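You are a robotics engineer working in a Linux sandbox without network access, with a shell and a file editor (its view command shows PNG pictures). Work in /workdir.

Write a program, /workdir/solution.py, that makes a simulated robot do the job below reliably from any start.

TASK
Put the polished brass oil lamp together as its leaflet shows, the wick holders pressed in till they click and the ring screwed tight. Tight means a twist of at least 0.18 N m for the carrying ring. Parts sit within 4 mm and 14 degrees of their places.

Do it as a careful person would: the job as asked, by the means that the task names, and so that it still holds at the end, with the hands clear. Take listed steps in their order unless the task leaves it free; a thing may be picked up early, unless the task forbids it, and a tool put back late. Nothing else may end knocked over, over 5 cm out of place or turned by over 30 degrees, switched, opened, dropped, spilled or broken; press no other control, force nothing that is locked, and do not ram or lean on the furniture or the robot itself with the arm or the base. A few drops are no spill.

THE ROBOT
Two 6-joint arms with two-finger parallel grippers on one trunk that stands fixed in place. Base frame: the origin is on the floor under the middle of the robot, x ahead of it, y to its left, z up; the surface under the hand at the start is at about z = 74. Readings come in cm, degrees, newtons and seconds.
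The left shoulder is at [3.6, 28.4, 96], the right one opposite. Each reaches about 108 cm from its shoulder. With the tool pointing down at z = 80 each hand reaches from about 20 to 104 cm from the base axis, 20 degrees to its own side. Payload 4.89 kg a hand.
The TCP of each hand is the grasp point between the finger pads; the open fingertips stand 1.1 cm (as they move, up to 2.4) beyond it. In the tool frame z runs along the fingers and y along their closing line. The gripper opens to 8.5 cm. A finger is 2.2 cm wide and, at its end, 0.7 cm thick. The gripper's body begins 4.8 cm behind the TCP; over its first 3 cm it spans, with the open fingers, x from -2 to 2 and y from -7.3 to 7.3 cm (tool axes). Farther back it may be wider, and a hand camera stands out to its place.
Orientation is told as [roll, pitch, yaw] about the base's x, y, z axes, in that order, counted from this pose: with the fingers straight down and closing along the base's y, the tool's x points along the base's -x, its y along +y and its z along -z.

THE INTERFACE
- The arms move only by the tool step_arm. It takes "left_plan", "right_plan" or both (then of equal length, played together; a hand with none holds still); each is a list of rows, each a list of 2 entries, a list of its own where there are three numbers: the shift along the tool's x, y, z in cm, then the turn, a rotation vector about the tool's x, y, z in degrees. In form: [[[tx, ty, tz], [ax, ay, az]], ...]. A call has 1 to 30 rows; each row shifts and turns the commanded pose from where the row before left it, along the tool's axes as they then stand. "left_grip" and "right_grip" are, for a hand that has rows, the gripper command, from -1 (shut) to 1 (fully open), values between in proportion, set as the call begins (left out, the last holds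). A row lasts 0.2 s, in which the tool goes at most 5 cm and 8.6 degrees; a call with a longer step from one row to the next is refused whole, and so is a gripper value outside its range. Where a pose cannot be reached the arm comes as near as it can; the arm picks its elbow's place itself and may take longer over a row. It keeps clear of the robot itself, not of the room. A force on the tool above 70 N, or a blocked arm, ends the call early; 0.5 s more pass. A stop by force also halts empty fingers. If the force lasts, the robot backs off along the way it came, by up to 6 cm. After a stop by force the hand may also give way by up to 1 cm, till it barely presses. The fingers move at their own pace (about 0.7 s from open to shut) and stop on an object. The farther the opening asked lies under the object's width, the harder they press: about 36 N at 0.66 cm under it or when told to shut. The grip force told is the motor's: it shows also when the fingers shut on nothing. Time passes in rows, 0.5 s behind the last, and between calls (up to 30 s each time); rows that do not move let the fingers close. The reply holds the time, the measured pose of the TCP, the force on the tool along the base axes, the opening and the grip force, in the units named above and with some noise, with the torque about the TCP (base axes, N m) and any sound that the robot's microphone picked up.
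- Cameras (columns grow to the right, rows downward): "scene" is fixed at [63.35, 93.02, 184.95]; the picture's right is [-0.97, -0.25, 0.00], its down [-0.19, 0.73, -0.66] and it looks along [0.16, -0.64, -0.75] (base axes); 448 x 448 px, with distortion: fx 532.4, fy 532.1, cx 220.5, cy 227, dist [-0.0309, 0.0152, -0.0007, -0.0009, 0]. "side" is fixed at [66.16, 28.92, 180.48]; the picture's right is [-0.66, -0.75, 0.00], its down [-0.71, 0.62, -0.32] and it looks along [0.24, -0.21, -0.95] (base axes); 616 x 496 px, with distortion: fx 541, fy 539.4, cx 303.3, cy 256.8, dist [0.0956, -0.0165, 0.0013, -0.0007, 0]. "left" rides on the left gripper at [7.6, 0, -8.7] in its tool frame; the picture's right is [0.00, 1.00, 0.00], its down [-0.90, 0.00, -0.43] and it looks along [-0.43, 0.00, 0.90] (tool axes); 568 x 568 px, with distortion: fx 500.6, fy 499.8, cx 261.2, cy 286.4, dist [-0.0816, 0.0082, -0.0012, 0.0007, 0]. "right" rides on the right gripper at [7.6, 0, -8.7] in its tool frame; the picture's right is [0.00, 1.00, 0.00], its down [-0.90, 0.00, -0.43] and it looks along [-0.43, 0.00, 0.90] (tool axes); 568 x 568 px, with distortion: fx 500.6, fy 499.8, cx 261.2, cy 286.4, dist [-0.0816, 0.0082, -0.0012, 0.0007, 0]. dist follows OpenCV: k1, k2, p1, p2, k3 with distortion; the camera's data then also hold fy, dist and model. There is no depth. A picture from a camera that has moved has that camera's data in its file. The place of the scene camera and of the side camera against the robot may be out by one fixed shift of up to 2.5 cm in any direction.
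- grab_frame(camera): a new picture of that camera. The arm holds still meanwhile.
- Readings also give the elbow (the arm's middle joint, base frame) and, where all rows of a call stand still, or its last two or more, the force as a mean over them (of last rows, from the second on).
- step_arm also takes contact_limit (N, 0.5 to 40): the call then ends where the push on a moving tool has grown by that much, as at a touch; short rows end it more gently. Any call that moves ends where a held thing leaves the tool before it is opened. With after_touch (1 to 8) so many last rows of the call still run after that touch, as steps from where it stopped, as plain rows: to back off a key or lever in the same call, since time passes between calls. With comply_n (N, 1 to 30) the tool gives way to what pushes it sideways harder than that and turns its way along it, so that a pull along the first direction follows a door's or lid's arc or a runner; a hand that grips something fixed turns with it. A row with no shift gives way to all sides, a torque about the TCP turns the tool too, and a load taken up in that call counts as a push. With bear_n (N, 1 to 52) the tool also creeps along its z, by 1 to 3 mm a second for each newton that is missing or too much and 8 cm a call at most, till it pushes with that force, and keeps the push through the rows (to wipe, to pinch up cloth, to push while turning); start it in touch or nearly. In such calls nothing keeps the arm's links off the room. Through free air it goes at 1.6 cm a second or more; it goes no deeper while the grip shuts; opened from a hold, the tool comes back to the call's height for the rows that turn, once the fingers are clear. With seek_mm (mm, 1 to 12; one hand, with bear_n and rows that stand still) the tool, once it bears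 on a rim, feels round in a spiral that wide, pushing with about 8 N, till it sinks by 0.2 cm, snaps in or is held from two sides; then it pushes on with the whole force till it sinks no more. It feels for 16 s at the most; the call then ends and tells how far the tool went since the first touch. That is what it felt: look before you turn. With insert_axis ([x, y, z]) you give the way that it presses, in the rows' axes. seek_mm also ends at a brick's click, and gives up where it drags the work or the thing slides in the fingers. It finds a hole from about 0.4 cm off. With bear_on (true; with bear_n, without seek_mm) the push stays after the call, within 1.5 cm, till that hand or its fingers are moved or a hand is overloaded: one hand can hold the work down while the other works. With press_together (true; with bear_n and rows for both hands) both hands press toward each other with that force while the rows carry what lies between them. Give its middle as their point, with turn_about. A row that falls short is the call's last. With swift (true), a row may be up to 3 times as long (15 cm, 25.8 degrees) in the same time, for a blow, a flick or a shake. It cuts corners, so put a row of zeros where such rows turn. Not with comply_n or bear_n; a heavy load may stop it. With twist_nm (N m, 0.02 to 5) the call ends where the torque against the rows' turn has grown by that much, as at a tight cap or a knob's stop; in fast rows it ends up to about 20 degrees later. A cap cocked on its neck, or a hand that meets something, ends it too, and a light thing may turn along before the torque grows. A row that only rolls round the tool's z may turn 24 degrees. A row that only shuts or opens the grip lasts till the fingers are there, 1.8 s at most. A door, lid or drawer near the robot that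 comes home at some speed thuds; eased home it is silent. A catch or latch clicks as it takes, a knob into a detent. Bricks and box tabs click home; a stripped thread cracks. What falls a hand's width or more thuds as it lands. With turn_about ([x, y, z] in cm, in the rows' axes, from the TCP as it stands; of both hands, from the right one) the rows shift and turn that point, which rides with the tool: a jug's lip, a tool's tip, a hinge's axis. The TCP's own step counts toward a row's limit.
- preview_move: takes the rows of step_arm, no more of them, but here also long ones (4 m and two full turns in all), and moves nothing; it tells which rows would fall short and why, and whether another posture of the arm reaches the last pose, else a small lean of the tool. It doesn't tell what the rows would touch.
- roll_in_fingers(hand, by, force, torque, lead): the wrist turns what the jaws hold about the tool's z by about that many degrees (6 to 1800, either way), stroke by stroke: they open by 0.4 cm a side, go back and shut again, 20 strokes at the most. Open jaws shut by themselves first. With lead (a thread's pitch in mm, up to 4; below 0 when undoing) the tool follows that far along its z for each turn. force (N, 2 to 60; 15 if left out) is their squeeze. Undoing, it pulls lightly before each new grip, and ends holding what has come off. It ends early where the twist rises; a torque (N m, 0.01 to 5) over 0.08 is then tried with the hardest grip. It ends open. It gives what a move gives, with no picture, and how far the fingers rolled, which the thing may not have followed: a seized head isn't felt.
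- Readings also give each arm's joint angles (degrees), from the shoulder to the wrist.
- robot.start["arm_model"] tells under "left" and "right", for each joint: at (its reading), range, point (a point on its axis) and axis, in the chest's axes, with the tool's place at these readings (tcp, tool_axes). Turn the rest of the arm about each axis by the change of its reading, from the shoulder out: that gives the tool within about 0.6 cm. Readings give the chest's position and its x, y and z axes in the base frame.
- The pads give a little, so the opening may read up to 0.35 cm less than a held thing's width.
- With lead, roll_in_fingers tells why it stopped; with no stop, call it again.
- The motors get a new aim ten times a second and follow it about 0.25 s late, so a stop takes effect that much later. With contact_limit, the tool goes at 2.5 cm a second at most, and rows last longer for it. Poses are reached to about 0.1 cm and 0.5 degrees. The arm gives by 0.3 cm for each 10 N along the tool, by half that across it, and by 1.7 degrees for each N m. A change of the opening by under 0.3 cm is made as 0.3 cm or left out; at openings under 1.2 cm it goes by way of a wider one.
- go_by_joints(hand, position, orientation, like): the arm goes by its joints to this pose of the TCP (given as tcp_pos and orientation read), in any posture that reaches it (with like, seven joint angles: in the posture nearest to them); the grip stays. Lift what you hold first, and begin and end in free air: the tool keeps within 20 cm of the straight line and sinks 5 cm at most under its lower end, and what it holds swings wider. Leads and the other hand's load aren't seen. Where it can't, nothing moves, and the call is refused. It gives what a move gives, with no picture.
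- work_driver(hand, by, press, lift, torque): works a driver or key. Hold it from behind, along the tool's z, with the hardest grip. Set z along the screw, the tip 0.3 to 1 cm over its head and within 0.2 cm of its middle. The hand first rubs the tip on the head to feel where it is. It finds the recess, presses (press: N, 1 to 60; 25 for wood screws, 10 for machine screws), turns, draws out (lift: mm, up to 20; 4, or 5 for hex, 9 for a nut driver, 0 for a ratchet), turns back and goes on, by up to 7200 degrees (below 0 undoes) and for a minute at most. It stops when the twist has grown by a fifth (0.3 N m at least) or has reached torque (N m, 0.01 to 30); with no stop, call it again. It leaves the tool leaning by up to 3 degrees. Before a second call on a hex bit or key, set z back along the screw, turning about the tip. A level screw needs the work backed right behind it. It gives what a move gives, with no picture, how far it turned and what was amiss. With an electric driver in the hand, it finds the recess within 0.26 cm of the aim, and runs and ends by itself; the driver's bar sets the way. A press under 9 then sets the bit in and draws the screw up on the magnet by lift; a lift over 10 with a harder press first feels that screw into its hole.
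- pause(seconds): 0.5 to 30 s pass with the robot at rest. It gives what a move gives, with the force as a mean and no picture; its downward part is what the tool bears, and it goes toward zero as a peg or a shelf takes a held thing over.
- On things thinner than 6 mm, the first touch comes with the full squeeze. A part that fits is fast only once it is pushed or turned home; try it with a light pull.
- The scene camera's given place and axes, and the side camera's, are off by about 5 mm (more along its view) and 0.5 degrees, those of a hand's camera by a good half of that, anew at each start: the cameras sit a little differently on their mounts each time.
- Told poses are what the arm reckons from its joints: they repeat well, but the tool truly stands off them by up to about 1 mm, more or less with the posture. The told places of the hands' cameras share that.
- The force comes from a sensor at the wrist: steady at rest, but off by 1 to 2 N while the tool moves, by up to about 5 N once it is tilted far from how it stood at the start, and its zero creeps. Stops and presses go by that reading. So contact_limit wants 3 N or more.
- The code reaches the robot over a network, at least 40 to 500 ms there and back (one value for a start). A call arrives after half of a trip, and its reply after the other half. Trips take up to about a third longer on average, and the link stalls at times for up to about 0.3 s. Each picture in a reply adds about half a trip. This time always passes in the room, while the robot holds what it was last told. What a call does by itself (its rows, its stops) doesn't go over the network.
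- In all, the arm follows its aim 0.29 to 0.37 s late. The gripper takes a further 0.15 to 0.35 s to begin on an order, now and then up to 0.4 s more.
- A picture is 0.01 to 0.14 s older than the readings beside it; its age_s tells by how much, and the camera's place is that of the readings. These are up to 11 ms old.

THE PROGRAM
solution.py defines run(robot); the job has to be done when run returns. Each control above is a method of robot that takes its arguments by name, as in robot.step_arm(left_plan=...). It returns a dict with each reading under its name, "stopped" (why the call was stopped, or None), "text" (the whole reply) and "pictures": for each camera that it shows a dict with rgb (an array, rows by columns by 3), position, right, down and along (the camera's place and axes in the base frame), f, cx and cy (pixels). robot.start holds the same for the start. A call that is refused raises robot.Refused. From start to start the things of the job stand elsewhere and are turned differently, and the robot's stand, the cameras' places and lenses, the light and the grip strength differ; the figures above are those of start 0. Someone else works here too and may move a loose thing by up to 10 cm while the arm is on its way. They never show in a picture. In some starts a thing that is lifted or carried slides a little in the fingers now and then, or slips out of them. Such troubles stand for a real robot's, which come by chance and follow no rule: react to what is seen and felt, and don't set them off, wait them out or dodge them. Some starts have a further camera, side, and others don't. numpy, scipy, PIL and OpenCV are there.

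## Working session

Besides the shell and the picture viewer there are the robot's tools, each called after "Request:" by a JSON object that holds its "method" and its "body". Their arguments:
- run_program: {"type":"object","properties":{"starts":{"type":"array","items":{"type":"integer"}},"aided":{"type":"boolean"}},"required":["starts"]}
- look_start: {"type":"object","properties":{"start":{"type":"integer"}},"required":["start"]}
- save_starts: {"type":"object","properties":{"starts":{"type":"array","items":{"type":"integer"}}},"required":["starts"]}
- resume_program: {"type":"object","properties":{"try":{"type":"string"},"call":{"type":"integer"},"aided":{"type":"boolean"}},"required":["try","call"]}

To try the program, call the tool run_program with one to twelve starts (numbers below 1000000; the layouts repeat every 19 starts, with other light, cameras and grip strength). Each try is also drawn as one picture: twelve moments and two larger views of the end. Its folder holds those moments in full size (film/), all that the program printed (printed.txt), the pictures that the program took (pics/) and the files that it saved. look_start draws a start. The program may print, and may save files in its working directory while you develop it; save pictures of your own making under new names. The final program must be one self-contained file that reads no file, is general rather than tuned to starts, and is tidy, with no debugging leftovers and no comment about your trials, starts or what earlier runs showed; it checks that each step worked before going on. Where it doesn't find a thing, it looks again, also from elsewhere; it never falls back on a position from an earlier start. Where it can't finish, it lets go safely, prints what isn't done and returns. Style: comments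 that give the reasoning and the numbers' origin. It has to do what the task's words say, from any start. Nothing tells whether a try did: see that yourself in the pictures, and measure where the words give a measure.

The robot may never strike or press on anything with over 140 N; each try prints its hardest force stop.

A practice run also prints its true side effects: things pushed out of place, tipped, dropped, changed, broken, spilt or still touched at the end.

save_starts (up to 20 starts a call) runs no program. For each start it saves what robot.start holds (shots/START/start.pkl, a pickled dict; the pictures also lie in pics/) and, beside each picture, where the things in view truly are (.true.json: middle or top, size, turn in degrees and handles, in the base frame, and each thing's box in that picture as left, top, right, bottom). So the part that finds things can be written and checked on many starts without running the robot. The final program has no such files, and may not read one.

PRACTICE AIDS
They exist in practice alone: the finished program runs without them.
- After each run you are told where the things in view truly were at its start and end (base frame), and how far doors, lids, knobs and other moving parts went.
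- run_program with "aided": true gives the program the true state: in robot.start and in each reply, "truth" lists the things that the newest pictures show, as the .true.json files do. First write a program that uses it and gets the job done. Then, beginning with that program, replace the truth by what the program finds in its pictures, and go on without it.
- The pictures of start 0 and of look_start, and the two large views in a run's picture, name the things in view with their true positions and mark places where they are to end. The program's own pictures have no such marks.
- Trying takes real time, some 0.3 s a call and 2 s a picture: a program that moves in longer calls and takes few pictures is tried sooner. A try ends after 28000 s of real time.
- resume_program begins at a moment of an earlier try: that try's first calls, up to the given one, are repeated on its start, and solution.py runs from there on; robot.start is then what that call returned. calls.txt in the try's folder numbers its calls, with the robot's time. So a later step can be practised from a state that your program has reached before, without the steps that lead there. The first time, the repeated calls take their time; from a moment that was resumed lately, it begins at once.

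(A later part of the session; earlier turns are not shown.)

```bash
cd /workdir/dev; cat m6_arms.py m7_plan.py
```

```text
# ------------------------------------------------------------------ moving

class Trouble(Exception):
    """A step did not go as planned; it is safe to look again and retry."""


class Lost(Exception):
    """The job can't be finished."""


class Arms:
    """The robot's controls, in poses of the base frame."""

    def __init__(self, robot):
        self.robot, self.reply = robot, robot.start
        self.heard, self.unloaded = '', {}

    def call(self, control, **arguments):
        try:
            reply = getattr(self.robot, control)(**arguments)
        except self.robot.Refused as refusal:
            raise Trouble(f'{control} was refused: {refusal}')
        if 'left_tcp_pos' in reply:
            self.reply = reply
        self.heard += ' '.join(line for line in reply['text'].splitlines() if line.startswith('heard'))
        return reply

    def tool(self, hand):
        R = Rotation.from_euler('xyz', self.reply[hand + '_orientation'], degrees=True).as_matrix()
        return pose(self.reply[hand + '_tcp_pos'], R @ DOWN)

    def joints(self, hand):
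        return np.delete(vec(*self.reply[hand + '_joint angles']), 2)     # the third of seven is a dummy

    def opening(self, hand):
        return self.reply[hand + '_opening']

    def force(self, hand):
        return vec(*self.reply.get(hand + '_mean force', self.reply[hand + '_force']))

    def tare(self, hand):
        """Notes the force reading in free air: its zero creeps, and shifts with the tool's tilt."""
        self.unloaded[hand] = self.force(hand)

    def load(self, hand):
        return self.force(hand) - self.unloaded[hand]

    def rows(self, hand, rows, opening=None, **options):
        if opening is not None:
            options[hand + '_grip'] = float(np.clip(2 * opening / FULL_OPEN - 1, -1, 1))
        return self.call('step_arm', **{hand + '_plan': rows}, **options)['stopped']

    def hold_still(self, hand, count=2, opening=None, **options):
        return self.rows(hand, [[[0, 0, 0], [0, 0, 0]]] * count, opening, **options)

    def grip(self, hand, opening):
        self.hold_still(hand, 1, opening)
        # The gripper may begin late, so wait until it has come to rest.
        for _ in range(4):
            before = self.opening(hand)
            if opening > 0 and abs(before - opening) < 0.12:
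                break
            self.hold_still(hand, 1)
            if abs(self.opening(hand) - before) < 0.03:
                break
        return self.opening(hand)

    def follow(self, hand, poses, step=3.5, swing=7.5, opening=None, **options):
        """Straight stretches through the poses, at most step cm and swing degrees a row.
        Tells why it was stopped, or None."""
        rows, at = [], self.tool(hand)
        for goal in poses:
            way = max(norm(goal[:3, 3] - at[:3, 3]) / step, norm(rotvec(at[:3, :3].T @ goal[:3, :3])) / swing)
            count = max(1, int(np.ceil(way)))
            marks = [blend(at, goal, n / count) for n in range(count + 1)]
            for a, b in zip(marks, marks[1:]):
                move = inverse(a) @ b
                rows.append([move[:3, 3].tolist(), rotvec(move[:3, :3]).tolist()])
            at = goal
        for first in range(0, len(rows), 30):
            stopped = self.rows(hand, rows[first:first + 30], opening, **options)
            if stopped:
                return stopped
        return None

    def go(self, hand, poses, **options):
        """Like follow, for moves that must neither touch nor lose anything."""
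        # Rows count from the commanded pose. If something had held the tool off that, the first try ends short.
        for way in (poses, poses[-1:]):
            stopped = self.follow(hand, way, **options)
            short = norm(self.tool(hand)[:3, 3] - poses[-1][:3, 3])
            if stopped or short > 3:
                break
            if short < 1:
                return
        raise Trouble(stopped or f'the {hand} hand fell short of its goal')

    def rise(self, hand, by, step=1.5):
        self.go(hand, [shifted(self.tool(hand), by * Z)], step=step)

    def relieve(self, hand, force):
        """Shifts the aim of a tool that is in touch so that the force on it falls by about so much.
        The outstretched arm was measured to give 0.045 cm a newton upward and 0.02 sideways."""
        give = (vec(0.018, 0.018, 0.045) * force) @ self.tool(hand)[:3, :3]
        self.rows(hand, [[(give / 2).tolist(), [0, 0, 0]]] * 2 + [[[0, 0, 0], [0, 0, 0]]] * 2)

    def settle(self, hand, goal, within=0.05):
        """Brings the tool close to a pose in free air. The joints stick on tiny steps, so each
        correction is a hop that comes down from the same side."""
        for _ in range(4):
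            error = inverse(goal) @ self.tool(hand)
            if norm((goal[:3, :3] @ error[:3, 3])[:2]) < within and norm(error[:3, 3]) < 0.25 \
                    and norm(rotvec(error[:3, :3])) < 0.6:
                break
            self.go(hand, [shifted(goal, vec(-0.25, 0.35, 0.5)), goal], step=0.35)

    def picture(self, hand, mount):
        return View(self.call('grab_frame', camera=hand)['pictures'][hand], hand, mount,
                    {h: self.tool(h) for h in HANDS}, {h: self.opening(h) for h in HANDS})


def joint_way(hand, q0, q1):
    """Tool poses, at most a row apart, on the straight line between two sets of joint angles."""
    fine = [arm_pose(hand, q)[0] for q in np.linspace(q0, q1, 9)]
    way = max(max(norm(b[:3, 3] - a[:3, 3]) / 3.4, norm(rotvec(a[:3, :3].T @ b[:3, :3])) / 7.3)
              for a, b in zip(fine, fine[1:]))
    return [arm_pose(hand, q)[0] for q in np.linspace(q0, q1, int(np.ceil(8 * way)) + 1)[1:]]


def find_way(room, hand, start, q_start, goal, opening, load=None):
    """Poses from start to goal, or None: up, across and down again, as low as leaves good room.
    Going across by the joints keeps every pose in reach and turns the wrist the right way round."""
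    base = SHOULDER * (1, SIDE[hand], 0)

    def raised(T, level):
        """T lifted to the level, and drawn toward the arm's base as far as its reach needs."""
        inward = unit((base - T[:3, 3]) * (1, 1, 0))
        for back in range(0, 30, 2):
            higher = shifted(T, max(level - T[2, 3], 0) * Z + back * inward)
            if joints_for(hand, higher) is not None:
                return higher
        return T

    def line(A, B):
        count = int(np.ceil(norm(B[:3, 3] - A[:3, 3]) / 3.0))
        return [blend(A, B, n / count) for n in range(1, count + 1)]

    def finer(poses):
        return [T for A, B in zip(poses, poses[1:]) for T in (blend(A, B, 0.5), B)]

    def spare_at(T):
        # The hand may stand just beyond the drawn-in joint ranges, and has to get back from there.
        beyond = norm(T[:3, 3] - start[:3, 3]) < 2.5 and joints_for(hand, start) is None
        return min(room.spare(None if beyond else hand, T, opening, load), T[2, 3] - room.table - 2.6)

    def lack(poses):
        """How far a way falls short of the room wished for; infinite if it won't do. Near the two
        ends there can't be more room than they have; farther off 1.8 cm is wished for."""
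        worst = 0.0
        for T in finer(poses):
            spare = spare_at(T)
            wished = min(1.8, *[end - 0.1 + 0.15 * norm(T[:3, 3] - E[:3, 3]) for E, end in ends])
            if spare < np.clip(wished - 0.6, TOUCHING, 0.3):
                return np.inf
            worst = max(worst, wished - spare)
        return worst

    def roomiest(choices):
        """Of pairs (choice, way) the first that lacks nothing, else the one that lacks least; or None."""
        best = (np.inf, None)
        for choice, way in choices:
            best = min(best, (lack(way), choice), key=lambda pair: pair[0])
            if best[0] == 0:
                break
        return best[1]

    def step_out(T):
        """T itself, or a pose beside it if something overhangs it."""
        steps = [0 * X, -5 * T[:3, 2]] + [turn(Z, heading) @ (4, 0, 1) for heading in range(0, 360, 45)]
        outs = [shifted(T, step) for step in steps]
        out = roomiest((out, [T] + line(T, out) + line(out, raised(out, room.table + 21))) for out in outs)
        return T if out is None else out

    def ways(first, last):
        for height in (0, 12, 16, 21, 26, 31, 37):
            up, over = raised(first, room.table + height), raised(last, room.table + height)
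            q0, q1 = joints_for(hand, up), joints_for(hand, over)
            if q1 is not None:
                way = (line(start, first) + line(first, up) + joint_way(hand, q_start if q0 is None else q0, q1)
                       + line(over, last) + line(last, goal)) or [goal]
                yield way, [start] + way

    ends = [(T, max(spare_at(T), 0)) for T in (start, goal)]
    way = roomiest(ways(start, goal)) or roomiest(ways(step_out(start), step_out(goal)))
    # The arm cuts corners at speed, so a tight way is gone at half of it.
    return finer([start] + way) if way and lack([start] + way) > 0.3 else way


# ------------------------------------------------------------------ choosing grasps

class Place:
    """Somewhere to put a part: its pose on the host (None: in the base frame), the turn about the
    upright after which it fits again (0: any), and how deep it goes into or onto the host."""

    def __init__(self, host, local, spin, depth=0.0, screwed=False):
        self.host, self.local, self.spin, self.depth, self.screwed = host, local, spin, depth, screwed
        self.cost = 0.0                        # of the carries that are left from here on

    def suits(self, grip, T, held):
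        """Whether a part that rests at T may be brought here in this grip."""
        if self.screwed:
            # The wrist's last joint does the screwing, so the tool has to be in line with the thread.
            bite = fingertip(grip.width) - apply(held, grip.point)[2]
            return grip.cost == 0 and held[2, 2] < -0.999 and norm(held[:2, 3]) < 0.15 and bite > 0.8
        lean = angle_between((self.pose() @ inverse(held))[:3, 2], -Z)
        return lean < 100 and not (grip.rough and abs(self.pose()[2, 2] - T[2, 2]) > 0.05)

    def pose(self, angle=0):
        local = turned(self.local, turn(Z, angle), self.local[:3, 3])
        return self.host.T @ local if self.host else local


class Transfer:
    """One carry: the hand, its grip, the part's pose in the tool's axes, the opening on the way
    in and out, and the place with the part's turn on it."""

    def __init__(self, cost, hand, grip, held, opening, place, angle):
        self.cost, self.hand, self.grip, self.held, self.opening = cost, hand, grip, held, opening
        self.place, self.angle = place, angle

    def is_like(self, hand, held):
        return hand == self.hand and abs(angle_between(held[:3, 2], Z) - angle_between(self.held[:3, 2], Z)) < 6


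RISE = 5.0          # a hand comes straight down from this far over its grasp, and leaves that way


def strain(hand, T):
    """How awkward a pose is for the arm: it grows near the joints' limits; infinite out of reach."""
    q = joints_for(hand, T)
    if q is None:
        return np.inf
    margin = np.minimum(q - JOINT_LOW, JOINT_HIGH - q)
    return (np.maximum(1 - margin / 20, 0) ** 2).sum() + abs(q[5]) / 500 + abs(q[4] - 90) / 400


def grasps(kind, T, table):
    """Ways to take a part that rests at T: (cost, grip, tool poses that are all alike to the part).
    The fingers close along a line that is level, or nearly so on a part that leans on something."""
    upright = abs(T[2, 2]) > 0.999
    ways = []
    for grip in kind.grips:
        around = [turn(Z, angle) @ X for angle in range(0, 180, 15 if abs(T[2, 2]) > 0.7 else 180)]
        lines = [side * T[:3, :3] @ line for line in grip.lines or around for side in (1, -1)]
        lines = [line for line in lines if abs(line[2]) < (0.25 if grip.rough else 0.5)]
        point, tip = apply(T, grip.point), fingertip(grip.width)
        corners = np.array([(x, y, tip) for x in (-1.1, 1.1) for y in (-grip.width / 2, grip.width / 2)])
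        # Where on the pad the contact may lie: across it, and how far behind its tip.
        across, bite = (a.ravel() for a in np.meshgrid(np.linspace(-0.9, 0.9, 19), np.arange(0.2, 2.7, 0.04)))
        contacts = np.c_[across, 0 * across, tip - bite]
        costs = grip.cost + 0.3 / np.minimum(bite, 1.1 - np.abs(across)) + 0.1 * bite + 0.05 * np.abs(across)
        for alike in [lines] if upright and lines else [[line] for line in lines]:
            bank = 0 if upright or grip.rough else np.degrees(np.arcsin(alike[0][2]))
            for lean in range(-64, 65, 4):
                axes = [tool_axes(heading_of(line) - 90, lean, bank) for line in alike]
                pads = point + (corners - contacts[:, None]) @ axes[0].T
                fits = (apply(inverse(T), pads)[..., 2].min(1) >= grip.floor) & (pads[..., 2].min(1) >= table + 0.09)
                # Beside the best hold, some at the pads' rims for tight corners and a deep one for far places.
                for n in {np.where(some, costs, np.inf).argmin() for some in (
                        fits, *[fits & part for part in (bite < 0.5, bite > 2.5, across < -0.75, across > 0.75)])
                        if some.any()}:
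                    tools = [pose(point - R @ contacts[n], R) for R in axes]
                    ways.append((costs[n] + abs(lean) / 150 + abs(bank) / 40, grip, tools))
    return sorted(ways, key=lambda way: way[0])


def easiest(hand, tools, rise, width, opening, rooms):
    """Of these tool poses the one that suits the arm and leaves good room, shut and on the
    way up with the fingers open: its cost (infinite if there is none) and its number."""
    choice = (np.inf, 0)
    for cost, n in sorted((strain(hand, tool), n) for n, tool in enumerate(tools)):
        if cost >= choice[0]:
            break
        spare = rooms[-1].spare(hand, tools[n], width)
        for room in rooms:
            spare = min(spare, room.column(hand, tools[n], rise, opening)) if spare >= 0 else spare
        if spare >= 0:
            choice = min(choice, (cost + 0.6 * max(0.6 - spare, 0) + strain(hand, shifted(tools[n], rise * Z)) / 2, n))
    return choice


def easiest_take(hand, grip, tools, rooms):
    """Cost, tool pose and opening for one of these like grasps, as wide open as there is room; or None."""
    for slack in (2.2, 1.2, 0.7):
        opening = min(grip.width + slack, FULL_OPEN)
        cost, n = easiest(hand, tools, RISE, grip.width, opening, rooms)
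        if cost < np.inf:
            return cost + 0.6 / slack, tools[n], opening
    return None


def is_handy(kind, T, room):
    """Whether there is a fair choice of firm grasps for a part at T."""
    rooms = (Room(room.table, apply(T, kind.mesh.skin)), room)
    takes = (easiest_take(hand, grip, tools, rooms)
             for _, grip, tools in grasps(kind, T, room.table) if not grip.rough for hand in HANDS)
    return len(list(itertools.islice(filter(None, takes), 8))) == 8


def best_transfer(kind, T, places, room, failed=(), enough=0.6):
    """An easy single carry of a part from T to one of the places, or None. The room holds
    everything but the part. Grasps like those of failed carries count as harder."""
    rooms = (Room(room.table, apply(T, kind.mesh.skin)), room)
    best = None
    for cost, grip, tools in grasps(kind, T, room.table):
        if best and cost + enough + min(place.cost for place in places) >= best.cost:
            break
        suited = [place for place in places if place.suits(grip, T, inverse(tools[0]) @ T)]
        for hand in HANDS if suited else ():
            take = easiest_take(hand, grip, tools, rooms)
            if not take:
                continue
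            taking, tool, opening = take
            held = inverse(tool) @ T
            taking += cost + 0.7 * sum(other.is_like(hand, held) for other in failed)
            for place in suited:
                if not best or taking + place.cost < best.cost:
                    angles = range(0, 360, place.spin or 15)
                    putting, n = easiest(hand, [place.pose(angle) @ inverse(held) for angle in angles],
                                         place.depth + 1.5, grip.width, opening, (room,))
                    if taking + putting + place.cost < (best.cost if best else np.inf):
                        best = Transfer(taking + putting + place.cost, hand, grip, held, opening, place, angles[n])
    return best


def free_spots(room, radius, near, count=3):
    """Clear spots on the table where both hands work well, the roomiest and nearest first."""
    spots = np.array([(x, y, room.table) for x in range(68, 88, 2) for y in range(-34, 46, 2)], float)
    clear = cKDTree(room.points[:, :2]).query(spots[:, :2])[0] - radius
    merit = np.minimum(clear, 9) - 0.06 * norm(spots - near) - 0.08 * np.abs(spots[:, 1]) - 0.05 * spots[:, 0]
    chosen = []
    for n in np.argsort(-merit):
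        if clear[n] > 2.5 and len(chosen) < count and all(norm(spots[n] - spot) > 12 for spot in chosen):
            chosen.append(spots[n])
    return chosen


def stands_at(spot, kind):
    """The places in which a part can be left on this spot of the table."""
    for rest in kind.rests:
        spin = kind.spin if abs(rest[2, 2]) > 0.999 else 360
        for heading in range(0, spin or 1, 30):
            yield Place(None, pose(spot, turn(Z, heading)) @ rest, spin)


def detour(thing, goals, room, failed, count):
    """The first carry of a route to the goals on which the part is put down and taken anew
    so many times, or None."""
    kind = thing.kind
    for spot in free_spots(room, kind.mesh.radius, thing.middle):
        targets = goals
        for _ in range(count):
            stands = list(stands_at(spot, kind))
            for stand in stands:
                onward = targets and best_transfer(kind, stand.pose(), targets, room, enough=1.1)
                stand.cost = onward.cost if onward else np.inf
            targets = sorted((stand for stand in stands if stand.cost < np.inf), key=lambda stand: stand.cost)[:8]
        transfer = targets and best_transfer(kind, thing.T, targets, room, failed)
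        if transfer:
            return transfer
    return None
```

```bash
cd /workdir/dev; cat m8_bench.py
```

```text
# ------------------------------------------------------------------ the bench: knowing and moving

EVERYTHING = [FOOT, *STACK, WICK, WICK, WICK, WICK, SHADE, SHADE, BLOCK, RACK]
OTHER = {'left': 'right', 'right': 'left'}
PARK = {hand: pose((48, 52 * SIDE[hand], 106), DOWN) for hand in HANDS}      # off the table's near corners
ROD_TURNS = range(45, 135, 5)        # of the square rod's four like turns, those that let the shades go on unturned
CLEARING = {hand: pose((60, 20 * SIDE[hand], 104), DOWN) for hand in HANDS}  # where the wrist can turn freely


def aimed(point, heading, dip, away):
    """The tool pose whose camera looks at the point along this heading, dipping by so much, from so far."""
    R = tool_axes(heading, 90 - dip - 25.7)
    return pose(point - R @ apply(CAMERA, away * Z), R)


def on_rod(foot, kind):
    return Place(foot, pose((0, 0, SEAT[kind])), 0 if kind is RING else kind.spin, ROD_TIP - SEAT[kind], kind is RING)


def sockets(font):
    return [Place(font, pose((x, y, SOCKET_TOP - PEG)), 0, PEG) for x in (-SOCKET, SOCKET) for y in (-SOCKET, SOCKET)]


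class Bench:
    """What is known of the table, and the moves and looks that keep it up to date."""

    def __init__(self, robot):
        self.arms = Arms(robot)
        self.mounts = {hand: Mount() for hand in HANDS}
        self.table = 74.0                      # as the task tells it; the survey refines it
        self.things, self.lamp, self.leaflet = [], [], np.zeros((0, 3))
        self.last_seen = vec(78, 0, self.table)        # where a search begins

    def all(self, kind):
        return [thing for thing in self.things if thing.kind is kind]

    def loose(self):
        return [t for t in self.things if t.kind.grips and not t.hand and t not in self.lamp]

    def missing(self):
        """The kinds that are not accounted for. At first the shades are sought in their rack."""
        kinds = list(EVERYTHING)
        for thing in self.things:
            kinds.remove(thing.kind)
        return [FULL_RACK if kind is RACK else kind for kind in kinds if kind is not SHADE or RACK not in kinds]

    def free_places(self, kind, hosts):
        """The places for this kind on these things that no part takes up."""
        places = []
        for host in hosts:
            if host.kind is FOOT and kind in STACK[len(self.lamp) - 1:len(self.lamp)]:
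                places += [on_rod(host, kind)]
            elif host.kind is FONT and kind is WICK:
                places += sockets(host)
            elif host.kind is BRACKET and kind is SHADE:
                places += [Place(host, pose((x, 0, SLOT_TOP - TAB), turn(Z, 90)), 180, TAB) for x in (-SLOT, SLOT)]
            elif host.kind is RACK and kind is SHADE:
                places += [Place(host, local, 180, TAB) for local in IN_RACK]
        return [p for p in places if all(t.hand or norm(t.T[:3, 3] - p.pose()[:3, 3]) > 1 for t in self.all(kind))]

    def adopt(self, things):
        for thing in things:
            self.things.append(thing)
            if thing.kind is FOOT:
                thing.T = pose(thing.T[:3, 3], turn(Z, 90 + wrap(heading_of(thing.T[:3, 0]), 90)))
                self.lamp = [thing]
            elif thing.kind is FULL_RACK:
                thing.kind = RACK
                self.things += [Thing(SHADE, place.pose(), place) for place in self.free_places(SHADE, [thing])]

    def lose(self, thing):
        middle = apply(self.arms.tool(thing.hand), thing.middle) if thing.hand else thing.middle
        self.last_seen = vec(*middle[:2], self.table)
        self.things.remove(thing)
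        thing.hand = None

    def held(self, hand):
        return next((thing for thing in self.things if thing.hand == hand), None)

    def room(self, without=(), more=()):
        return Room(self.table, np.vstack([np.zeros((1, 3)), self.leaflet, *more] + [
            apply(t.T, t.kind.mesh.skin) for t in self.things if not t.hand and t not in without]))

    def look(self, hand):
        return self.arms.picture(hand, self.mounts[hand])

    def travel(self, hand, goal, room, opening=None):
        """Takes a hand to a pose if there is a free way, and tells whether there was. The fingers keep still
        on the way, for things may pass between them: they get their new opening before it or after it."""
        arms, load = self.arms, self.held(hand)
        points = apply(load.T, load.kind.mesh.skin[::3]) if load else None
        width = round(arms.opening(hand), 1)
        # A hand that touches something leaves upward, the way that it came.
        for _ in range(2):
            if room.spare(None, arms.tool(hand), width, points) < TOUCHING:
                arms.follow(hand, [shifted(arms.tool(hand), 1.5 * Z)], step=0.5, contact_limit=8)
        change = opening is not None and abs(opening - width) > 0.2
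        first = change and all(room.spare(None, arms.tool(hand), between) > 0.3
                               for between in np.linspace(width, opening, 4).round(1))
        way = find_way(room, hand, arms.tool(hand), arms.joints(hand), goal, opening if first else width, points)
        if not way:
            return False
        if first:
            arms.grip(hand, opening)
        arms.go(hand, way)
        if change and not first:
            arms.grip(hand, opening)
        return True

    def room_for(self, hand, margin=3.0):
        """The room with the other arm in it."""
        return self.room(more=[shell(OTHER[hand], self.arms.joints(OTHER[hand]), margin)])

    def park(self, hand):
        there = norm((self.arms.tool(hand) - PARK[hand])[:3, 3]) < 2
        return there or self.travel(hand, PARK[hand], self.room_for(hand))

    def move(self, hand, goal, opening=None, down=0.0):
        """Takes a hand to a pose by a free way. The other arm makes room if it is in the way of
        that pose or of the one so far down from it."""
        other = OTHER[hand]
        around = Room(0, shell(other, self.arms.joints(other), 3.0))
        if min(around.spare(hand, T, FULL_OPEN) for T in (goal, shifted(goal, -down * Z))) > 1:
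            if self.travel(hand, goal, self.room_for(hand), opening):
                return
        if not (self.park(other) or (self.park(hand) and self.park(other))):
            raise Trouble(f'the {other} hand is in the way')
        room = self.room_for(hand)
        if not (self.travel(hand, goal, room, opening)
                or (self.travel(hand, CLEARING[hand], room) and self.travel(hand, goal, room, opening))):
            raise Trouble(f'no free way for the {hand} hand')

    def look_from(self, hand, poses, room):
        """A picture from the first of these poses that an empty hand can get to, or None."""
        for T in poses:
            if room.spare(hand, T, FULL_OPEN) > 1.5:
                if np.array_equal(T, self.arms.tool(hand)) or self.travel(hand, T, room, FULL_OPEN):
                    return self.look(hand)
        return None

    def watch(self, point, worker, down):
        """A picture of the point from the idle hand, across the line of sight of the worker's own
        camera, which tells depth poorly. None if that hand finds no place."""
        arms, hand, tool = self.arms, OTHER[worker], self.arms.tool(worker)
        postures = [arms.joints(worker), joints_for(worker, shifted(tool, -down * Z))]
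        room = self.room(more=[shell(worker, q, 4.0) for q in postures if q is not None])
        lamp = np.vstack([apply(t.T, t.kind.mesh.skin) for t in self.lamp])
        brass = cKDTree(lamp)
        solid = cKDTree(np.vstack([lamp, apply(tool, gripper_mesh(round(arms.opening(worker), 1), False).skin[::3])]))
        steps = np.arange(2.5, 15, 0.7)[:, None]
        own = heading_of(point - apply(tool, CAMERA[:3, 3]))
        now = arms.tool(hand)

        def cost(T):
            camera = T @ CAMERA
            local, sight = apply(inverse(camera), point), unit(point - camera[:3, 3])
            # Nothing should hide the point, and brass shows no outline against brass.
            hidden, backed = (tree.query(point + way * steps * sight, distance_upper_bound=1)[0].min() < 0.7
                              for tree, way in ((solid, -1), (brass, 1)))
            return (abs(abs(wrap(heading_of(sight) - own, 180)) - 70) / 40 + norm(local) / 40 - sight[2] + 2 * hidden
                    + 0.8 * backed + strain(hand, T) + max(angle_between(local, Z) - 14, 0) - 0.4 * (T is now))

        options = [now] + [aimed(point, heading, dip, away) for heading in range(-150, 151, 15)
                           for dip in (15, 25, 40) for away in (30, 38, 46)]
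        ranked = sorted(((cost(T), T) for T in options), key=lambda pair: pair[0])
        return self.look_from(hand, [T for value, T in ranked[:60] if value < 6], room)

    def glance(self, point, heading, dip=62):
        """A picture of the point from about this direction, by whichever empty hand can take it, or None."""
        arms = self.arms
        for hand in sorted((h for h in HANDS if not self.held(h)), key=lambda h: norm(arms.tool(h)[:3, 3] - point)):
            poses = [aimed(point, heading + aside, dip - flatter, away) for flatter in (0, 12) for away in (38, 46)
                     for aside in (0, 25, -25)]
            poses = [T for T in poses if strain(hand, T) < 1]
            view = self.look_from(hand, poses, self.room_for(hand, 4.0))
            if poses and not view and self.park(OTHER[hand]):
                view = self.look_from(hand, poses, self.room_for(hand, 4.0))
            if view:
                return view
        return None

    def agreement(self, views):
        """The share of the lamp's outline that lies on edges in these pictures, and that of its worst part."""
        shares, counts = np.array([support(views, part, self.things) for part in self.lamp]).T
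        return (shares @ counts + 20) / (counts.sum() + 40), shares[counts >= 60].min(initial=1)

    def find_lamp(self, views, far=False):
        """The foot is loose. If these pictures don't show the lamp where it was, seeks it close by or,
        in pictures from afar, up to 11 cm around. Tells whether it was found elsewhere."""
        overall, worst = self.agreement(views)
        if worst > 0.55:
            return False
        parts = {t: t.T for t in self.lamp + [t for t in self.things if t.place and t.place.host in self.lamp]}
        # Without the bracket the lamp is all but round, and its turn can't be told.
        swing = 15 * any(part.kind is BRACKET for part in parts)
        for widely in (False, True) if far else (False,):
            if widely:
                clues = [Clue(view, [t for t in self.things if t not in parts]) for view in views]
                move = hunt(clues, self.lamp, self.lamp[0].middle, (11, 11, 0), (0, 0, 4 * swing))[0]
                for part in parts:
                    part.T = move @ part.T
            else:
                sweep(views, self.things, sliding(list(parts), 1.0, swing))
            fit(views, self.things, [sliding(list(parts), 0.3, 5)], (8, 5, 3, 2))
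            print('  find_lamp', widely, round(overall, 2), round(worst, 2), np.round(self.agreement(views), 2), (self.lamp[0].T - parts[self.lamp[0]])[:3, 3], rotvec(self.lamp[0].T[:3, :3] @ parts[self.lamp[0]][:3, :3].T))
            if self.agreement(views)[0] > max(overall + 0.08, 0.65):
                return True
            for part, T in parts.items():
                part.T = T
        return False

    def seek_lamp(self):
        """Finds the lamp anew, in pictures from afar and from several sides."""
        views = []
        for heading in (0, 60, -60, 30, -30):
            views += filter(None, [self.glance(self.lamp[0].middle, heading, 50)])
            if len(views) > 2 and (self.find_lamp(views, far=True) or self.agreement(views)[0] > 0.6):
                if all(part.kind is not BRACKET for part in self.lamp):
                    find_turn(views, self.lamp[0], self.things, ROD_TURNS)
                return
        raise Lost('the lamp is not seen where it stood')

    def is_seated(self, thing, view):
        """Whether the picture shows the part in its place, within 0.35 cm."""
        host = thing.place.host
        others = [t for t in self.things if t is not thing]
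        # The camera takes the blame for what the host seems to be off.
        fixed = Play(self.lamp if host in self.lamp else [host], np.eye(4), 0, 0)
        fit([view], others + [thing], [wobble(view, 0.15), fixed], (6, 3))
        if thing.kind is RING:
            thing.T = thing.place.pose()
            find_turn([view], thing, others, range(0, 180, 4))
        copy = Thing(thing.kind, thing.T)
        play = Play([copy], thing.T, (0.04, 0.04, 0.2), (1.5, 1.5, 3 * bool(thing.kind.spin)))
        fit([view], others, [play], (6, 3, 2))
        share, count = support([view], copy, others)
        print('  seated', thing.kind.name, (copy.T - thing.T)[:3, 3], round(share, 2), count)
        return share > 0.55 and count >= 20 and norm((copy.T - thing.T)[:3, 3]) < 0.35

    def recognise(self, views):
        """Takes note of the missing things that the last of these pictures shows. A part that slipped may
        have dropped into its place on the lamp, back into the rack, onto the table or onto something."""
        for kind in dict.fromkeys(self.missing()):
            for place in self.free_places(kind, self.lamp + self.all(RACK)):
                thing = Thing(kind, place.pose(), place)
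                if kind in self.missing() and self.is_seated(thing, views[-1]):
                    self.things.append(thing)
        # It takes a second picture to tell whether a part lies flat on the table.
        for thing in detect(views[-1:], self.things, self.missing(), self.table):
            fit(views, self.things, [sliding([thing], 0.3, 3)], (4, 2))
            shares = [share for share, count in (support([view], thing, self.things) for view in views) if count >= 20]
            print('  detected', thing.kind.name, thing.middle, np.round(shares, 2))
            if len(shares) > 1 and min(shares) > 0.68:
                self.adopt([thing])
        for kind in dict.fromkeys(self.missing()) if len(views) > 1 else ():
            thing = kind.grips and detect_anyhow(views, self.things, kind, self.table, self.leaflet)
            if thing:
                print('  anyhow', kind.name, thing.middle, angle_between(thing.T[:3, 2], Z))
                # On its thread or short of its click, a part stands a little high in its place.
                for place in self.free_places(kind, self.lamp) if thing.T[2, 2] > 0.97 else ():
                    if norm(thing.T[:3, 3] - place.pose()[:3, 3]) < (0.9 if place.screwed else 0.4):
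                        thing.place = place
                self.things.append(thing)

    def search(self, kinds):
        """Looks for what is missing until these kinds are found: from all sides where a part was
        last seen, then all over the table."""
        spots = [vec(x, y, self.table) for x in (70, 95) for y in range(-44, 67, 22)]
        spots.sort(key=lambda spot: norm(spot - self.last_seen))
        looks = [(self.last_seen, heading, dip) for heading, dip in ((0, 62), (70, 62), (-70, 62), (-30, 40), (30, 40))]
        looks += [(spot, heading, 62) for spot in spots for heading in (-35, 35)]
        views = []
        for look in looks:
            if not set(kinds) & set(self.missing()):
                break
            view = self.glance(*look)
            if view:
                views = views[-2:] + [view]
                self.recognise(views)

    def notice(self, view):
        """Takes note of parts that were moved into this view. Tells whether there were any."""
        found = detect([view], self.things, [t.kind for t in self.loose()] + self.missing(), self.table)
        for new in found:
            stale = [t for t in self.loose() if t.kind is new.kind and looks_warm(view, t, self.things)[0] < 0.8]
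            if stale and new.kind not in self.missing():
                self.things.remove(min(stale, key=lambda t: norm(t.middle - new.middle)))
            if new.kind in self.missing():
                self.adopt([new])
        return bool(found)

    def survey(self):
        """Finds everything, and the errors of both cameras' mounts, from pictures taken high over the table."""
        views = []
        high = Room(self.table + 20, np.zeros((1, 3)))        # nothing that is unknown yet stands higher

        def visit(hand, T):
            while joints_for(hand, T) is None:
                T = shifted(T, -X)
            return self.travel(hand, T, high, FULL_OPEN)

        for hand, ys in (('left', (12, 33, 54)), ('right', (2, -17, -36))):
            if not visit(OTHER[hand], PARK[OTHER[hand]]):
                raise Lost(f'the {OTHER[hand]} hand is in the way')
            stops = [pose((x, y, self.table + 30), DOWN) for x, row in ((58, ys), (80, ys[::-1])) for y in row]
            # Views from three sides tell a shifted mount from shifted things.
            for heading, dip in ((-70, 39), (60, 39), (0, 84)):
                T = aimed(vec(78, 18 * SIDE[hand], self.table + 1), heading, dip, 38)
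                stops.append(shifted(T, max(self.table + 27 - T[2, 3], 0) * Z))
            own = [self.look(hand) for T in stops if visit(hand, T)]
            if not own:
                raise Lost(f'the {hand} hand can not get over the table')
            balance(own)
            views += own
        wanted = self.missing()
        large = detect(views, [], [kind for kind in wanted if kind.mesh.radius > 4], self.table)
        plays = [Play([mount], np.eye(4), 0.3, 0.3) for mount in self.mounts.values()]
        plays += [wobble(view) for view in views] + [sliding([thing], 1, 10) for thing in large]
        fit(views, large, plays, (14, 9, 5, 3))
        for foot in [thing for thing in large if thing.kind is FOOT]:
            find_turn(views, foot, large, ROD_TURNS)
        small = detect(views, large, [kind for kind in wanted if kind.mesh.radius <= 4], self.table)
        level = Play(large + small, np.eye(4), (0, 0, 0.1), 0)
        fit(views, large + small, plays + [sliding([thing], 1, 10) for thing in small] + [level], (4, 2, 2))
        self.table += level.frame[2, 3]
        self.leaflet = find_leaflet(views, self.table)
        self.adopt(large + small)
        self.search(self.missing())
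        if not self.lamp:
            raise Lost('the lamp foot is nowhere to be seen')
```

```bash
cd /workdir/dev; cat m9_job.py
```

```text
# ------------------------------------------------------------------ the job

TIGHT = 0.26        # N m: well over the 0.18 asked, and under the 0.4 or so that turns the foot on the table
ORDER = (*STACK, WICK, SHADE)


class Job(Bench):
    """Takes the parts and fits them to the lamp."""

    def goals(self, kind):
        """Where the next part of this kind is to go. The far sockets come first, for a hand
        reaches them over the near ones."""
        places = self.free_places(kind, self.lamp)
        return [max(places, key=lambda place: place.pose()[0, 3])] if kind is WICK else places

    def shadowed(self):
        """A part that the lamp will have put out of reach when its turn comes, with a carry to a
        better spot; or None."""
        built = {kind: Thing(kind, self.lamp[0].T @ pose((0, 0, SEAT[kind]))) for kind in STACK}
        for thing in self.loose():
            earlier = [kind for kind in STACK if ORDER.index(kind) < ORDER.index(thing.kind)]
            room = self.room([thing] + [t for t in self.things if t.kind in earlier],
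                             [apply(built[kind].T, kind.mesh.skin) for kind in earlier])
            if earlier and not thing.place and not is_handy(thing.kind, thing.T, room):
                goals = sockets(built[FONT]) if thing.kind is WICK else [on_rod(self.lamp[0], thing.kind)]
                plan = detour(thing, goals, self.room([thing]), (), 1)
                if plan:
                    return thing, plan
        return None

    def make_ready(self):
        """Moves such parts out while only the foot stands in the way."""
        for _ in range(5):
            move = self.shadowed()
            if not move:
                break
            with contextlib.suppress(Trouble):
                self.carry(*move)

    def choose(self, kind, goals, failed):
        """The part of this kind that has the shortest route to a goal, and its first carry."""
        rooms = {thing: self.room([thing]) for thing in self.loose() if thing.kind is kind}
        direct = [(thing, best_transfer(kind, thing.T, goals, room, failed)) for thing, room in rooms.items()]
        best = min((pair for pair in direct if pair[1]), key=lambda pair: pair[1].cost, default=None)
        # Over a cost of 4 the arm is near its limits, and it pays to put the part down on the way.
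        for count in () if best and best[1].cost < 4 else (1,) if best else (1, 2):
            for thing, room in rooms.items():
                plan = detour(thing, goals, room, failed, count)
                if plan and (not best or plan.cost < best[1].cost + 0.5):
                    return thing, plan
        if best:
            return best
        raise Lost(f'no hand can get the {kind.name} to its place')

    def mount(self, kind):
        """Gets one part of this kind onto the lamp, with new tries after any trouble."""
        failed = []
        for _ in range(16):
            try:
                if self.advance(kind, failed):
                    return
            except Trouble as trouble:
                print(f'{kind.name}: {trouble}')
        raise Lost(f'the {kind.name} would not go on')

    def advance(self, kind, failed):
        """Does what is next for a part of this kind: a carry, or making it fast. Tells whether it is done."""
        for hand in HANDS:
            self.empty(hand)
        if not any(t.kind is kind for t in self.loose()):
            self.search([kind])
        things = [t for t in self.loose() if t.kind is kind]
        if not things:
            raise Lost(f'the {kind.name} is nowhere to be seen')
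        for thing in things:
            if thing.place and thing.place.host in self.lamp:
                return self.finish(thing)
        thing, plan = self.choose(kind, self.goals(kind), failed)
        if not self.carry(thing, plan):
            failed.append(plan)
        return False

    def finish(self, thing):
        """Presses a wick holder home or screws the ring tight, and makes sure by sight that
        the part sits in its place."""
        fast, views = True, []
        hand = min(HANDS, key=lambda h: norm(self.arms.tool(h)[:3, 3] - thing.middle))
        try:
            if thing.kind is WICK:
                self.find_lamp([self.look(hand)])
                self.press(thing)
            elif thing.kind is RING:
                self.screw(thing)
        except Trouble as trouble:
            print(f'{thing.kind.name}: {trouble}')
            fast = False
        hand = min(HANDS, key=lambda h: norm(self.arms.tool(h)[:3, 3] - thing.middle))
        for heading in (None, -60, 60, 0):
            view = self.look(hand) if heading is None else self.glance(thing.middle, heading, 30)
            if view:
                views.append(view)
                self.find_lamp(views, far=len(views) > 2)
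                if self.is_seated(thing, view):
                    self.lamp += [thing] if fast else []
                    return fast
        print(f'{thing.kind.name}: it is not seen in its place')
        self.lose(thing)
        return False

    def inspect(self):
        """Looks the finished lamp over. The ring locks the stack, but a wick holder or a shade
        could have been knocked off since. Gives the kinds of those that are gone."""
        views = list(filter(None, [self.glance(self.lamp[0].middle + 4 * Z, heading, 35) for heading in (-35, 35)]))
        self.find_lamp(views, far=len(views) > 1)
        gone = []
        for part in self.lamp[1 + len(STACK):]:
            share, count = support(views, part, self.things)
            print('  inspect', part.kind.name, round(share, 2), count)
            if share < 0.25 and count >= 30:
                print(f'{part.kind.name}: it has left its place')
                self.lamp.remove(part)
                self.lose(part)
                gone.append(part.kind)
        return gone

    def carry(self, thing, plan):
        """Takes a part and puts it in its next place. Tells whether that went as planned. If not,
        a part that is still held goes back, and one that is lost is sought."""
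        origin = thing.place or Place(None, thing.T, 360)
        try:
            self.take(thing, plan)
            self.put(thing, plan)
            return True
        except Trouble as trouble:
            print(f'{thing.kind.name}: {trouble}')
        finally:
            if thing.hand:
                # Fingers that have just lost a part are still closing.
                self.arms.grip(plan.hand, 0)
                with contextlib.suppress(Trouble):
                    if self.holds(plan):
                        self.put(thing, Transfer(0, plan.hand, plan.grip, thing.T, plan.opening, origin, 0))
                self.empty(plan.hand)
        self.search([thing.kind])
        return False

    def empty(self, hand):
        """Gives up the part that a hand had. If it is still there, it is lowered until something bears it."""
        arms, thing = self.arms, self.held(hand)
        if thing:
            if arms.grip(hand, 0) > 0.07:
                tool = arms.tool(hand)
                arms.follow(hand, [shifted(tool, (self.table - tool[2, 3]) * Z)], step=0.5, contact_limit=5)
            self.lose(thing)
            arms.grip(hand, min(arms.opening(hand) + 1.5, FULL_OPEN))
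            arms.rise(hand, 3)

    def withdraw(self, hand):
        self.empty(hand)
        if not self.park(hand):
            self.move(hand, PARK[hand])

    # -------------------------------------------------------------- taking

    def holds(self, plan):
        # Closed on nothing, the opening reads 0; a part that slid may be held where it is slimmer.
        return self.arms.opening(plan.hand) > min(0.35 * plan.grip.width, 0.5)

    def in_hand_play(self, thing, grip, shift=0.12, swing=2.5, rest=1.0):
        """The pads fix a part along their closing line; it can slide between them and swing about that line."""
        across = unit(np.cross(Y, thing.T[:3, 2]) + 1e-3 * X)
        frame = pose(apply(thing.T, grip.point), np.c_[across, Y, np.cross(across, Y)])
        spin = 0 if not thing.kind.spin else 2.0 if thing.kind in (BRACKET, FONT) else 0.7
        return Play([thing], frame, (shift, 0.04 * rest, shift), (0.7 * rest, swing, spin * rest))

    def find_in_hand(self, thing, grip, views):
        """Allows for a slide in the fingers. Tells whether there was one."""
        before, (share, count) = thing.T, support(views, thing, self.things)
        best, down = (share, before), -views[0].tools[thing.hand][2, :3] * (1, 0, 1)
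        # A sweep covers 1.2 cm each way. A part may slide on down until its top catches; a match
        # that far off needs more proof.
        for drop, proof in ((0, 0.1), (1.8, 0.3), (3.6, 0.3)):
            thing.T = shifted(before, drop * down)
            wide = self.in_hand_play(thing, grip, 1.2, 30, 0)
            if share + proof < 1 and (sweep(views, self.things, wide) > 0.05 or drop):
                fit(views, self.things, [self.in_hand_play(thing, grip)], (5, 3, 2))
                new_share, new_count = support(views, thing, self.things)
                if new_share > max(best[0], share + proof) and new_count > 0.5 * count:
                    best = (new_share, thing.T)
                    print('  swept', drop, (thing.T - before)[:3, 3], rotvec(thing.T[:3, :3] @ before[:3, :3].T), round(share, 2), count, round(new_share, 2), new_count)
        thing.T = best[1]
        if best[0] < 0.25 and count >= 20:
            raise Trouble('it is not seen in the fingers')
        return thing.T is not before

    def take(self, thing, plan):
        """Looks at the part from close by, grips it and lifts it."""
        arms, hand, grip = self.arms, plan.hand, plan.grip
        self.move(hand, shifted(thing.T @ inverse(plan.held), RISE * Z), plan.opening, RISE)
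        view, before = self.look(hand), thing.middle
        swing = 3 if thing.kind.spin or thing.T[2, 2] < 0.9 else 0
        fit([view], self.things, [sliding([thing], 0.3, swing)], (10, 5, 3, 2))
        print('  seen', thing.kind.name, thing.middle - before, np.round(support([view], thing, self.things), 2))
        if support([view], thing, self.things)[0] < 0.65 or norm(thing.middle - before) > 0.7:
            self.lose(thing)
            raise Trouble('it is not where it was')
        if self.notice(view):
            raise Trouble('something was moved near it')
        tool = thing.T @ inverse(plan.held)
        stopped = arms.follow(hand, [shifted(tool, (RISE - 1) * Z), shifted(tool, 0.8 * Z)], step=1.5, contact_limit=6)
        if not stopped:
            arms.settle(hand, shifted(tool, 0.8 * Z), 0.08)
            arms.follow(hand, [tool], step=0.2, contact_limit=5)
        print('  down', stopped, (arms.tool(hand) - tool)[:3, 3])
        reached = norm((arms.tool(hand) - tool)[:3, 3]) < 0.25
        allowed = 0.55 * grip.width if grip.rough or grip.width < 0.7 else 0.4
        if not reached or abs(arms.grip(hand, 0) - grip.width) > allowed:
            arms.grip(hand, plan.opening)
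            arms.rise(hand, RISE)
            if not thing.place:
                self.lose(thing)
            raise Trouble('the fingers missed it' if reached else 'the fingers met something')
        held = inverse(arms.tool(hand)) @ thing.T
        thing.T, thing.hand, thing.place = shifted(held, -apply(held, grip.point)[1] * Y), hand, None
        arms.rise(hand, RISE, 1.2)
        view = self.look(hand)
        fit([view], self.things, [self.in_hand_play(thing, grip)], (6, 3, 2))
        self.find_in_hand(thing, grip, [view])
        print('  held', arms.opening(hand), apply(inverse(held) @ thing.T, grip.point) - grip.point, rotvec((inverse(held) @ thing.T)[:3, :3]), support([view], thing, self.things))

    # -------------------------------------------------------------- putting

    def seat(self, thing, plan, height=0.0):
        """The tool's pose with the held part so high over its place."""
        return shifted(plan.place.pose(plan.angle), height * Z) @ inverse(thing.T)

    def host_plays(self, place):
        if place.host in self.lamp:
            # The foot is loose; bracket and font can also turn a little on the square rod.
            return [Play(self.lamp, self.lamp[0].T, (0.15, 0.15, 0.04), (0.1, 0.1, 1.5))] + [
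                sliding([part], 0.03, 2) for part in self.lamp[1:] if part is place.host]
        return [Play([place.host], pose(place.pose()[:3, 3]), (0.15, 0.15, 0.04), (0, 0, 0.2))] if place.host else []

    def line_up(self, thing, plan, height):
        """Brings the held part over its place, at this height over its seat, by both hands' cameras."""
        arms, hand, place = self.arms, plan.hand, plan.place
        for _ in range(5):
            before = self.seat(thing, plan, height)
            if norm((arms.tool(hand) - before)[:3, 3]) > 1.5:
                above = next((up for up in (3, 2, 1) if strain(hand, shifted(before, up * Z)) < 1), 0.2)
                self.move(hand, shifted(before, above * Z), down=height + above)
            # It may have slid on the way, and hang lower than is known.
            if arms.follow(hand, [before], step=0.5, contact_limit=6) and self.holds(plan):
                arms.rise(hand, 0.8)
            side = place.host and self.watch(place.pose()[:3, 3] + (height + 0.2) * Z, hand, height)
            views = [self.look(hand)] + ([side] if side else [])
            if not self.holds(plan):
                raise Trouble('it slipped out of the fingers')
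            plays = [self.in_hand_play(thing, plan.grip)] + [wobble(view, 0.15) for view in views[1:]]
            fit(views, self.things, plays + self.host_plays(place), (8, 4, 2, 2))
            slid = self.find_in_hand(thing, plan.grip, views)
            if place.host in self.lamp:
                if self.find_lamp(views):
                    continue
                if self.agreement(views)[0] < 0.35:
                    self.seek_lamp()
                    continue
            goal = self.seat(thing, plan, height)
            print('  lined', (goal - before)[:3, 3], rotvec(goal[:3, :3] @ before[:3, :3].T), [p.used.round(1) for p in plays], [np.round(support([v], t, self.things), 2) for v in views for t in (thing, place.host) if t])
            if self.room().spare(hand, self.seat(thing, plan), plan.grip.width) < -0.45:
                raise Trouble('it slid too far in the fingers')
            if not slid and norm((goal - before)[:3, 3]) < 0.3:
                return
        raise Trouble('it would not line up')

    def lower(self, thing, plan):
        """Lowers the lined-up part until it meets something. Tells whether it has reached its seat."""
        arms, hand, place = self.arms, plan.hand, plan.place
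        seat = self.seat(thing, plan)
        # A wick holder stops 0.2 short of its click, the ring at its thread.
        near_enough = 1.0 if not place.host else THREAD + 0.17 if place.screwed else 0.45

        def height():
            return arms.tool(hand)[2, 3] - seat[2, 3]

        def stuck():
            return self.holds(plan) and height() > near_enough

        def sink(line, push):
            # Slowly onto the rod's tip and over its taper (2 cm), faster along it, slowly onto the seat.
            for left, step in ([(place.depth - 2.6, 0.15), (0.7, 0.5)] if place.depth > 3.5 else []) + [(-0.4, 0.1)]:
                if left < height() and arms.follow(hand, [shifted(line, left * Z)], step=step, contact_limit=push):
                    break
            print('  lowered', (arms.tool(hand) - seat)[:3, 3], arms.load(hand))

        def work_down():
            """Pushes on more firmly for as long as that gains way: a chamfer may lead it in, or it rubs on the rod."""
            before = np.inf
            while stuck() and height() < before - 0.15:
                before = height()
                if norm(arms.load(hand)[:2]) > 1.5:
                    arms.relieve(hand, arms.load(hand) * (1, 1, 0))
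                sink(shifted(arms.tool(hand), -height() * Z), 11)

        arms.settle(hand, shifted(seat, (place.depth + 0.6) * Z))
        arms.tare(hand)
        sink(seat, 6)
        work_down()
        if stuck() and height() > place.depth - 0.35:
            # It stands on the rim. At 7 N the feeling drags less than the 10 N that would shift the foot.
            arms.hold_still(hand, bear_n=7, seek_mm=4, insert_axis=(-arms.tool(hand)[2, :3]).tolist())
            print('  felt', (arms.tool(hand) - seat)[:3, 3])
            if height() < place.depth - 0.35:
                work_down()
        if not self.holds(plan):
            raise Trouble('it slipped out of the fingers')
        return height() < near_enough

    def put(self, thing, plan):
        """Takes the held part to its place, works it in and lets go."""
        arms, hand, place, kind = self.arms, plan.hand, plan.place, thing.kind
        height, angle = place.depth + 0.6, plan.angle
        # A square hole has 7 degrees of play each way. If it catches, it is tried a little turned.
        for more in (0, 0, 8, -8) if kind in (BRACKET, FONT) else (0, 0, 0):
            plan.angle = angle + more
            self.line_up(thing, plan, height)
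            if self.lower(thing, plan):
                break
            arms.rise(hand, (self.seat(thing, plan, height) - arms.tool(hand))[2, 3], 0.7)
        else:
            if kind is BRACKET and place.host:
                self.seek_lamp()
            raise Trouble('it would not go in')
        if place.screwed:
            self.stroke(hand)
            plan.angle = heading_of((inverse(place.pose()) @ arms.tool(hand) @ thing.T)[:3, 0])
        thing.T, thing.hand, thing.place = place.pose(plan.angle), None, place if place.host else None
        arms.grip(hand, plan.opening)
        arms.rise(hand, 1.5 if kind in (WICK, RING) and place.host else max(place.depth + 1.5, 3), 2)

    # -------------------------------------------------------------- making fast

    def straddle(self, thing):
        """A hand and a pose near its present one in which the fingers bear on a wick holder's shoulder with the
        wick between them: level, by their lower edges, or upright, by their tips. Slanted, they would slide off."""
        room, tip = self.room([thing]), fingertip(0.5)
        ways = [(lean, (1.1, 0, tip - 0.9)) for lean in (90, 84, 78)] + [(lean, (0, 0, tip)) for lean in (0, 10, -10)]
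        for hand in sorted(HANDS, key=lambda h: norm(self.arms.tool(h)[:3, 3] - thing.middle)):
            now = self.arms.tool(hand)
            tools = [pose(apply(thing.T, WICK_SHOULDER * Z), tool_axes(heading, lean)) @ pose(-vec(*contact))
                     for lean, contact in ways for heading in heading_of(now[:3, 1]) + np.arange(0, 360, 15)]
            for tool in sorted(tools, key=lambda T: strain(hand, T) + norm(rotvec(now[:3, :3].T @ T[:3, :3])) / 40):
                if room.column(hand, shifted(tool, -0.3 * Z), 2, 2.4) >= 0:
                    return hand, tool
        raise Trouble('there is no room to press it')

    def press(self, thing):
        """Pushes a wick holder down in its socket until it clicks. That may take 45 N, and a grip slips on
        the polished brass at about 22. The fingers are shut, or the sloping shoulder would wedge them apart.
        The push grows by steps and is kept free of side loads, for the foot is loose."""
        arms, (hand, tool) = self.arms, self.straddle(thing)
        # Before the click it stands 0.2 higher.
        self.move(hand, shifted(tool, 0.9 * Z), 2.4)
        arms.go(hand, [shifted(tool, 0.35 * Z)], step=0.3)
        arms.tare(hand)
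        arms.heard = ''
        arms.grip(hand, 0)
        for _ in range(16):
            load = arms.load(hand)
            print('  press', (arms.tool(hand) - tool)[:3, 3], load, arms.opening(hand), arms.heard)
            # One that bears more than any click takes is home already.
            home = arms.heard or load[2] > 50
            if home or arms.tool(hand)[2, 3] < tool[2, 3] - 0.8:
                break
            arms.relieve(hand, vec(load[0], load[1], -6))
        # The push is let off only so far that no step can turn into a pull.
        for _ in range(8):
            load = arms.load(hand)
            if load[2] > 7:
                arms.relieve(hand, vec(load[0], load[1], min(0.5 * load[2], 12)))
                print('  eased', (arms.tool(hand) - tool)[:3, 3], arms.load(hand))
        arms.grip(hand, 2.4)
        arms.rise(hand, 2.5)
        if not home:
            raise Trouble('it did not click')

    def stroke(self, hand):
        """Turns the held ring on under a light push until the last joint reads -100 degrees, which leaves it
        60 for the tightening. Tells whether the twist rose. That stop comes 0.3 s late, hence the slow rows."""
        way = min(self.arms.joints(hand)[5] + 100, 225)
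        count = int(np.ceil(way / 7.5))
        return way > 3 and self.arms.rows(hand, [[[0, 0, 0], [0, 0, way / count]]] * count, twist_nm=0.1, bear_n=3)

    def tighten(self, hand):
        """Turns the ring on by steps of 3 degrees, with each of which its twist grows by about 0.03 N m. That is
        read at once, for it fades at rest, and over three steps, for a reading scatters by 0.03."""
        arms, twists = self.arms, [0, 0]
        for n in range(18):
            arms.rows(hand, [[[0, 0, 0], [0, 0, 1.5]]] * 2)
            twists.append(arms.reply[hand + '_moment'][2])
            twist = np.mean(twists[-3:])
            print('  twist', twists[-1], arms.joints(hand)[5], arms.opening(hand), arms.heard)
            if twist > TIGHT or (n > 4 and twist < 0.07):
                break
        # A twist that grows no more turns the whole lamp.
        return twist > TIGHT - 0.05

    def screw(self, thing):
        """Screws the ring down in half turns, after each of which the fingers find it as before. They pinch
        its hoop by the faces, like a key's bow; held by its rim it would twist out of them."""
        arms, wide = self.arms, 5.6                    # the hoop is 4.1 across
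        # At this height the pads cover the hoop's top and end over its neck.
        point = apply(thing.place.pose(), 4.7 * Z)
        tools = [pose(point, tool_axes(heading_of(thing.T[:3, 0]) + half, 0)) for half in (0, 180)]
        ways = itertools.product(HANDS, tools)
        hand, tool = min(ways, key=lambda way: strain(*way) + norm(arms.tool(way[0])[:3, 3] - point) / 20)
        self.withdraw(OTHER[hand])
        self.move(hand, tool, wide)
        try:
            for _ in range(24):
                if not 0.3 < arms.grip(hand, 0) < 1.1:
                    raise Trouble('the fingers missed its hoop')
                stopped = self.stroke(hand)
                print('  turn', stopped and stopped[:60], round(arms.tool(hand)[2, 3] - point[2], 2), arms.force(hand), arms.reply[hand + '_moment'], arms.joints(hand)[5], arms.opening(hand))
                if stopped and self.tighten(hand):
                    return
                if arms.joints(hand)[5] < -90:
                    load = arms.force(hand)
                    arms.grip(hand, wide)
                    # A side load shows that the tool's axis lies off the rod's, by half of what the arm gave.
                    load = (load - arms.force(hand)) * (1, 1, 0)
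                    shift = 0.007 * load * (norm(load) > 2.5) + (point - arms.tool(hand)[:3, 3]) * Z
                    back = [[[0, 0, 0], [0, 0, -22.5]]] * 8
                    arms.rows(hand, [[(shift @ arms.tool(hand)[:3, :3]).tolist(), [0, 0, 0]], *back])
            raise Trouble('it would not get tight')
        finally:
            arms.grip(hand, wide)


def run(robot):
    job = Job(robot)
    steps = [*STACK, WICK, WICK, WICK, WICK, SHADE, SHADE]
    try:
        job.survey()
        job.make_ready()
        for _ in range(3):
            while steps:
                job.mount(steps[0])
                steps.pop(0)
            steps = job.inspect()
            if not steps:
                break
        else:
            raise Lost('parts keep leaving their places')
    except Exception as trouble:               # whatever it was, the hands still have to let go and leave
        print('  ', __import__('traceback').format_exc())
        print(f'Stopped: {trouble}. Not done: {", ".join(kind.name for kind in steps) or "the last look-over"}.')
    for hand in HANDS:
        try:
            job.withdraw(hand)
        except Trouble as trouble:
            print(f'The {hand} hand is not parked: {trouble}')
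```

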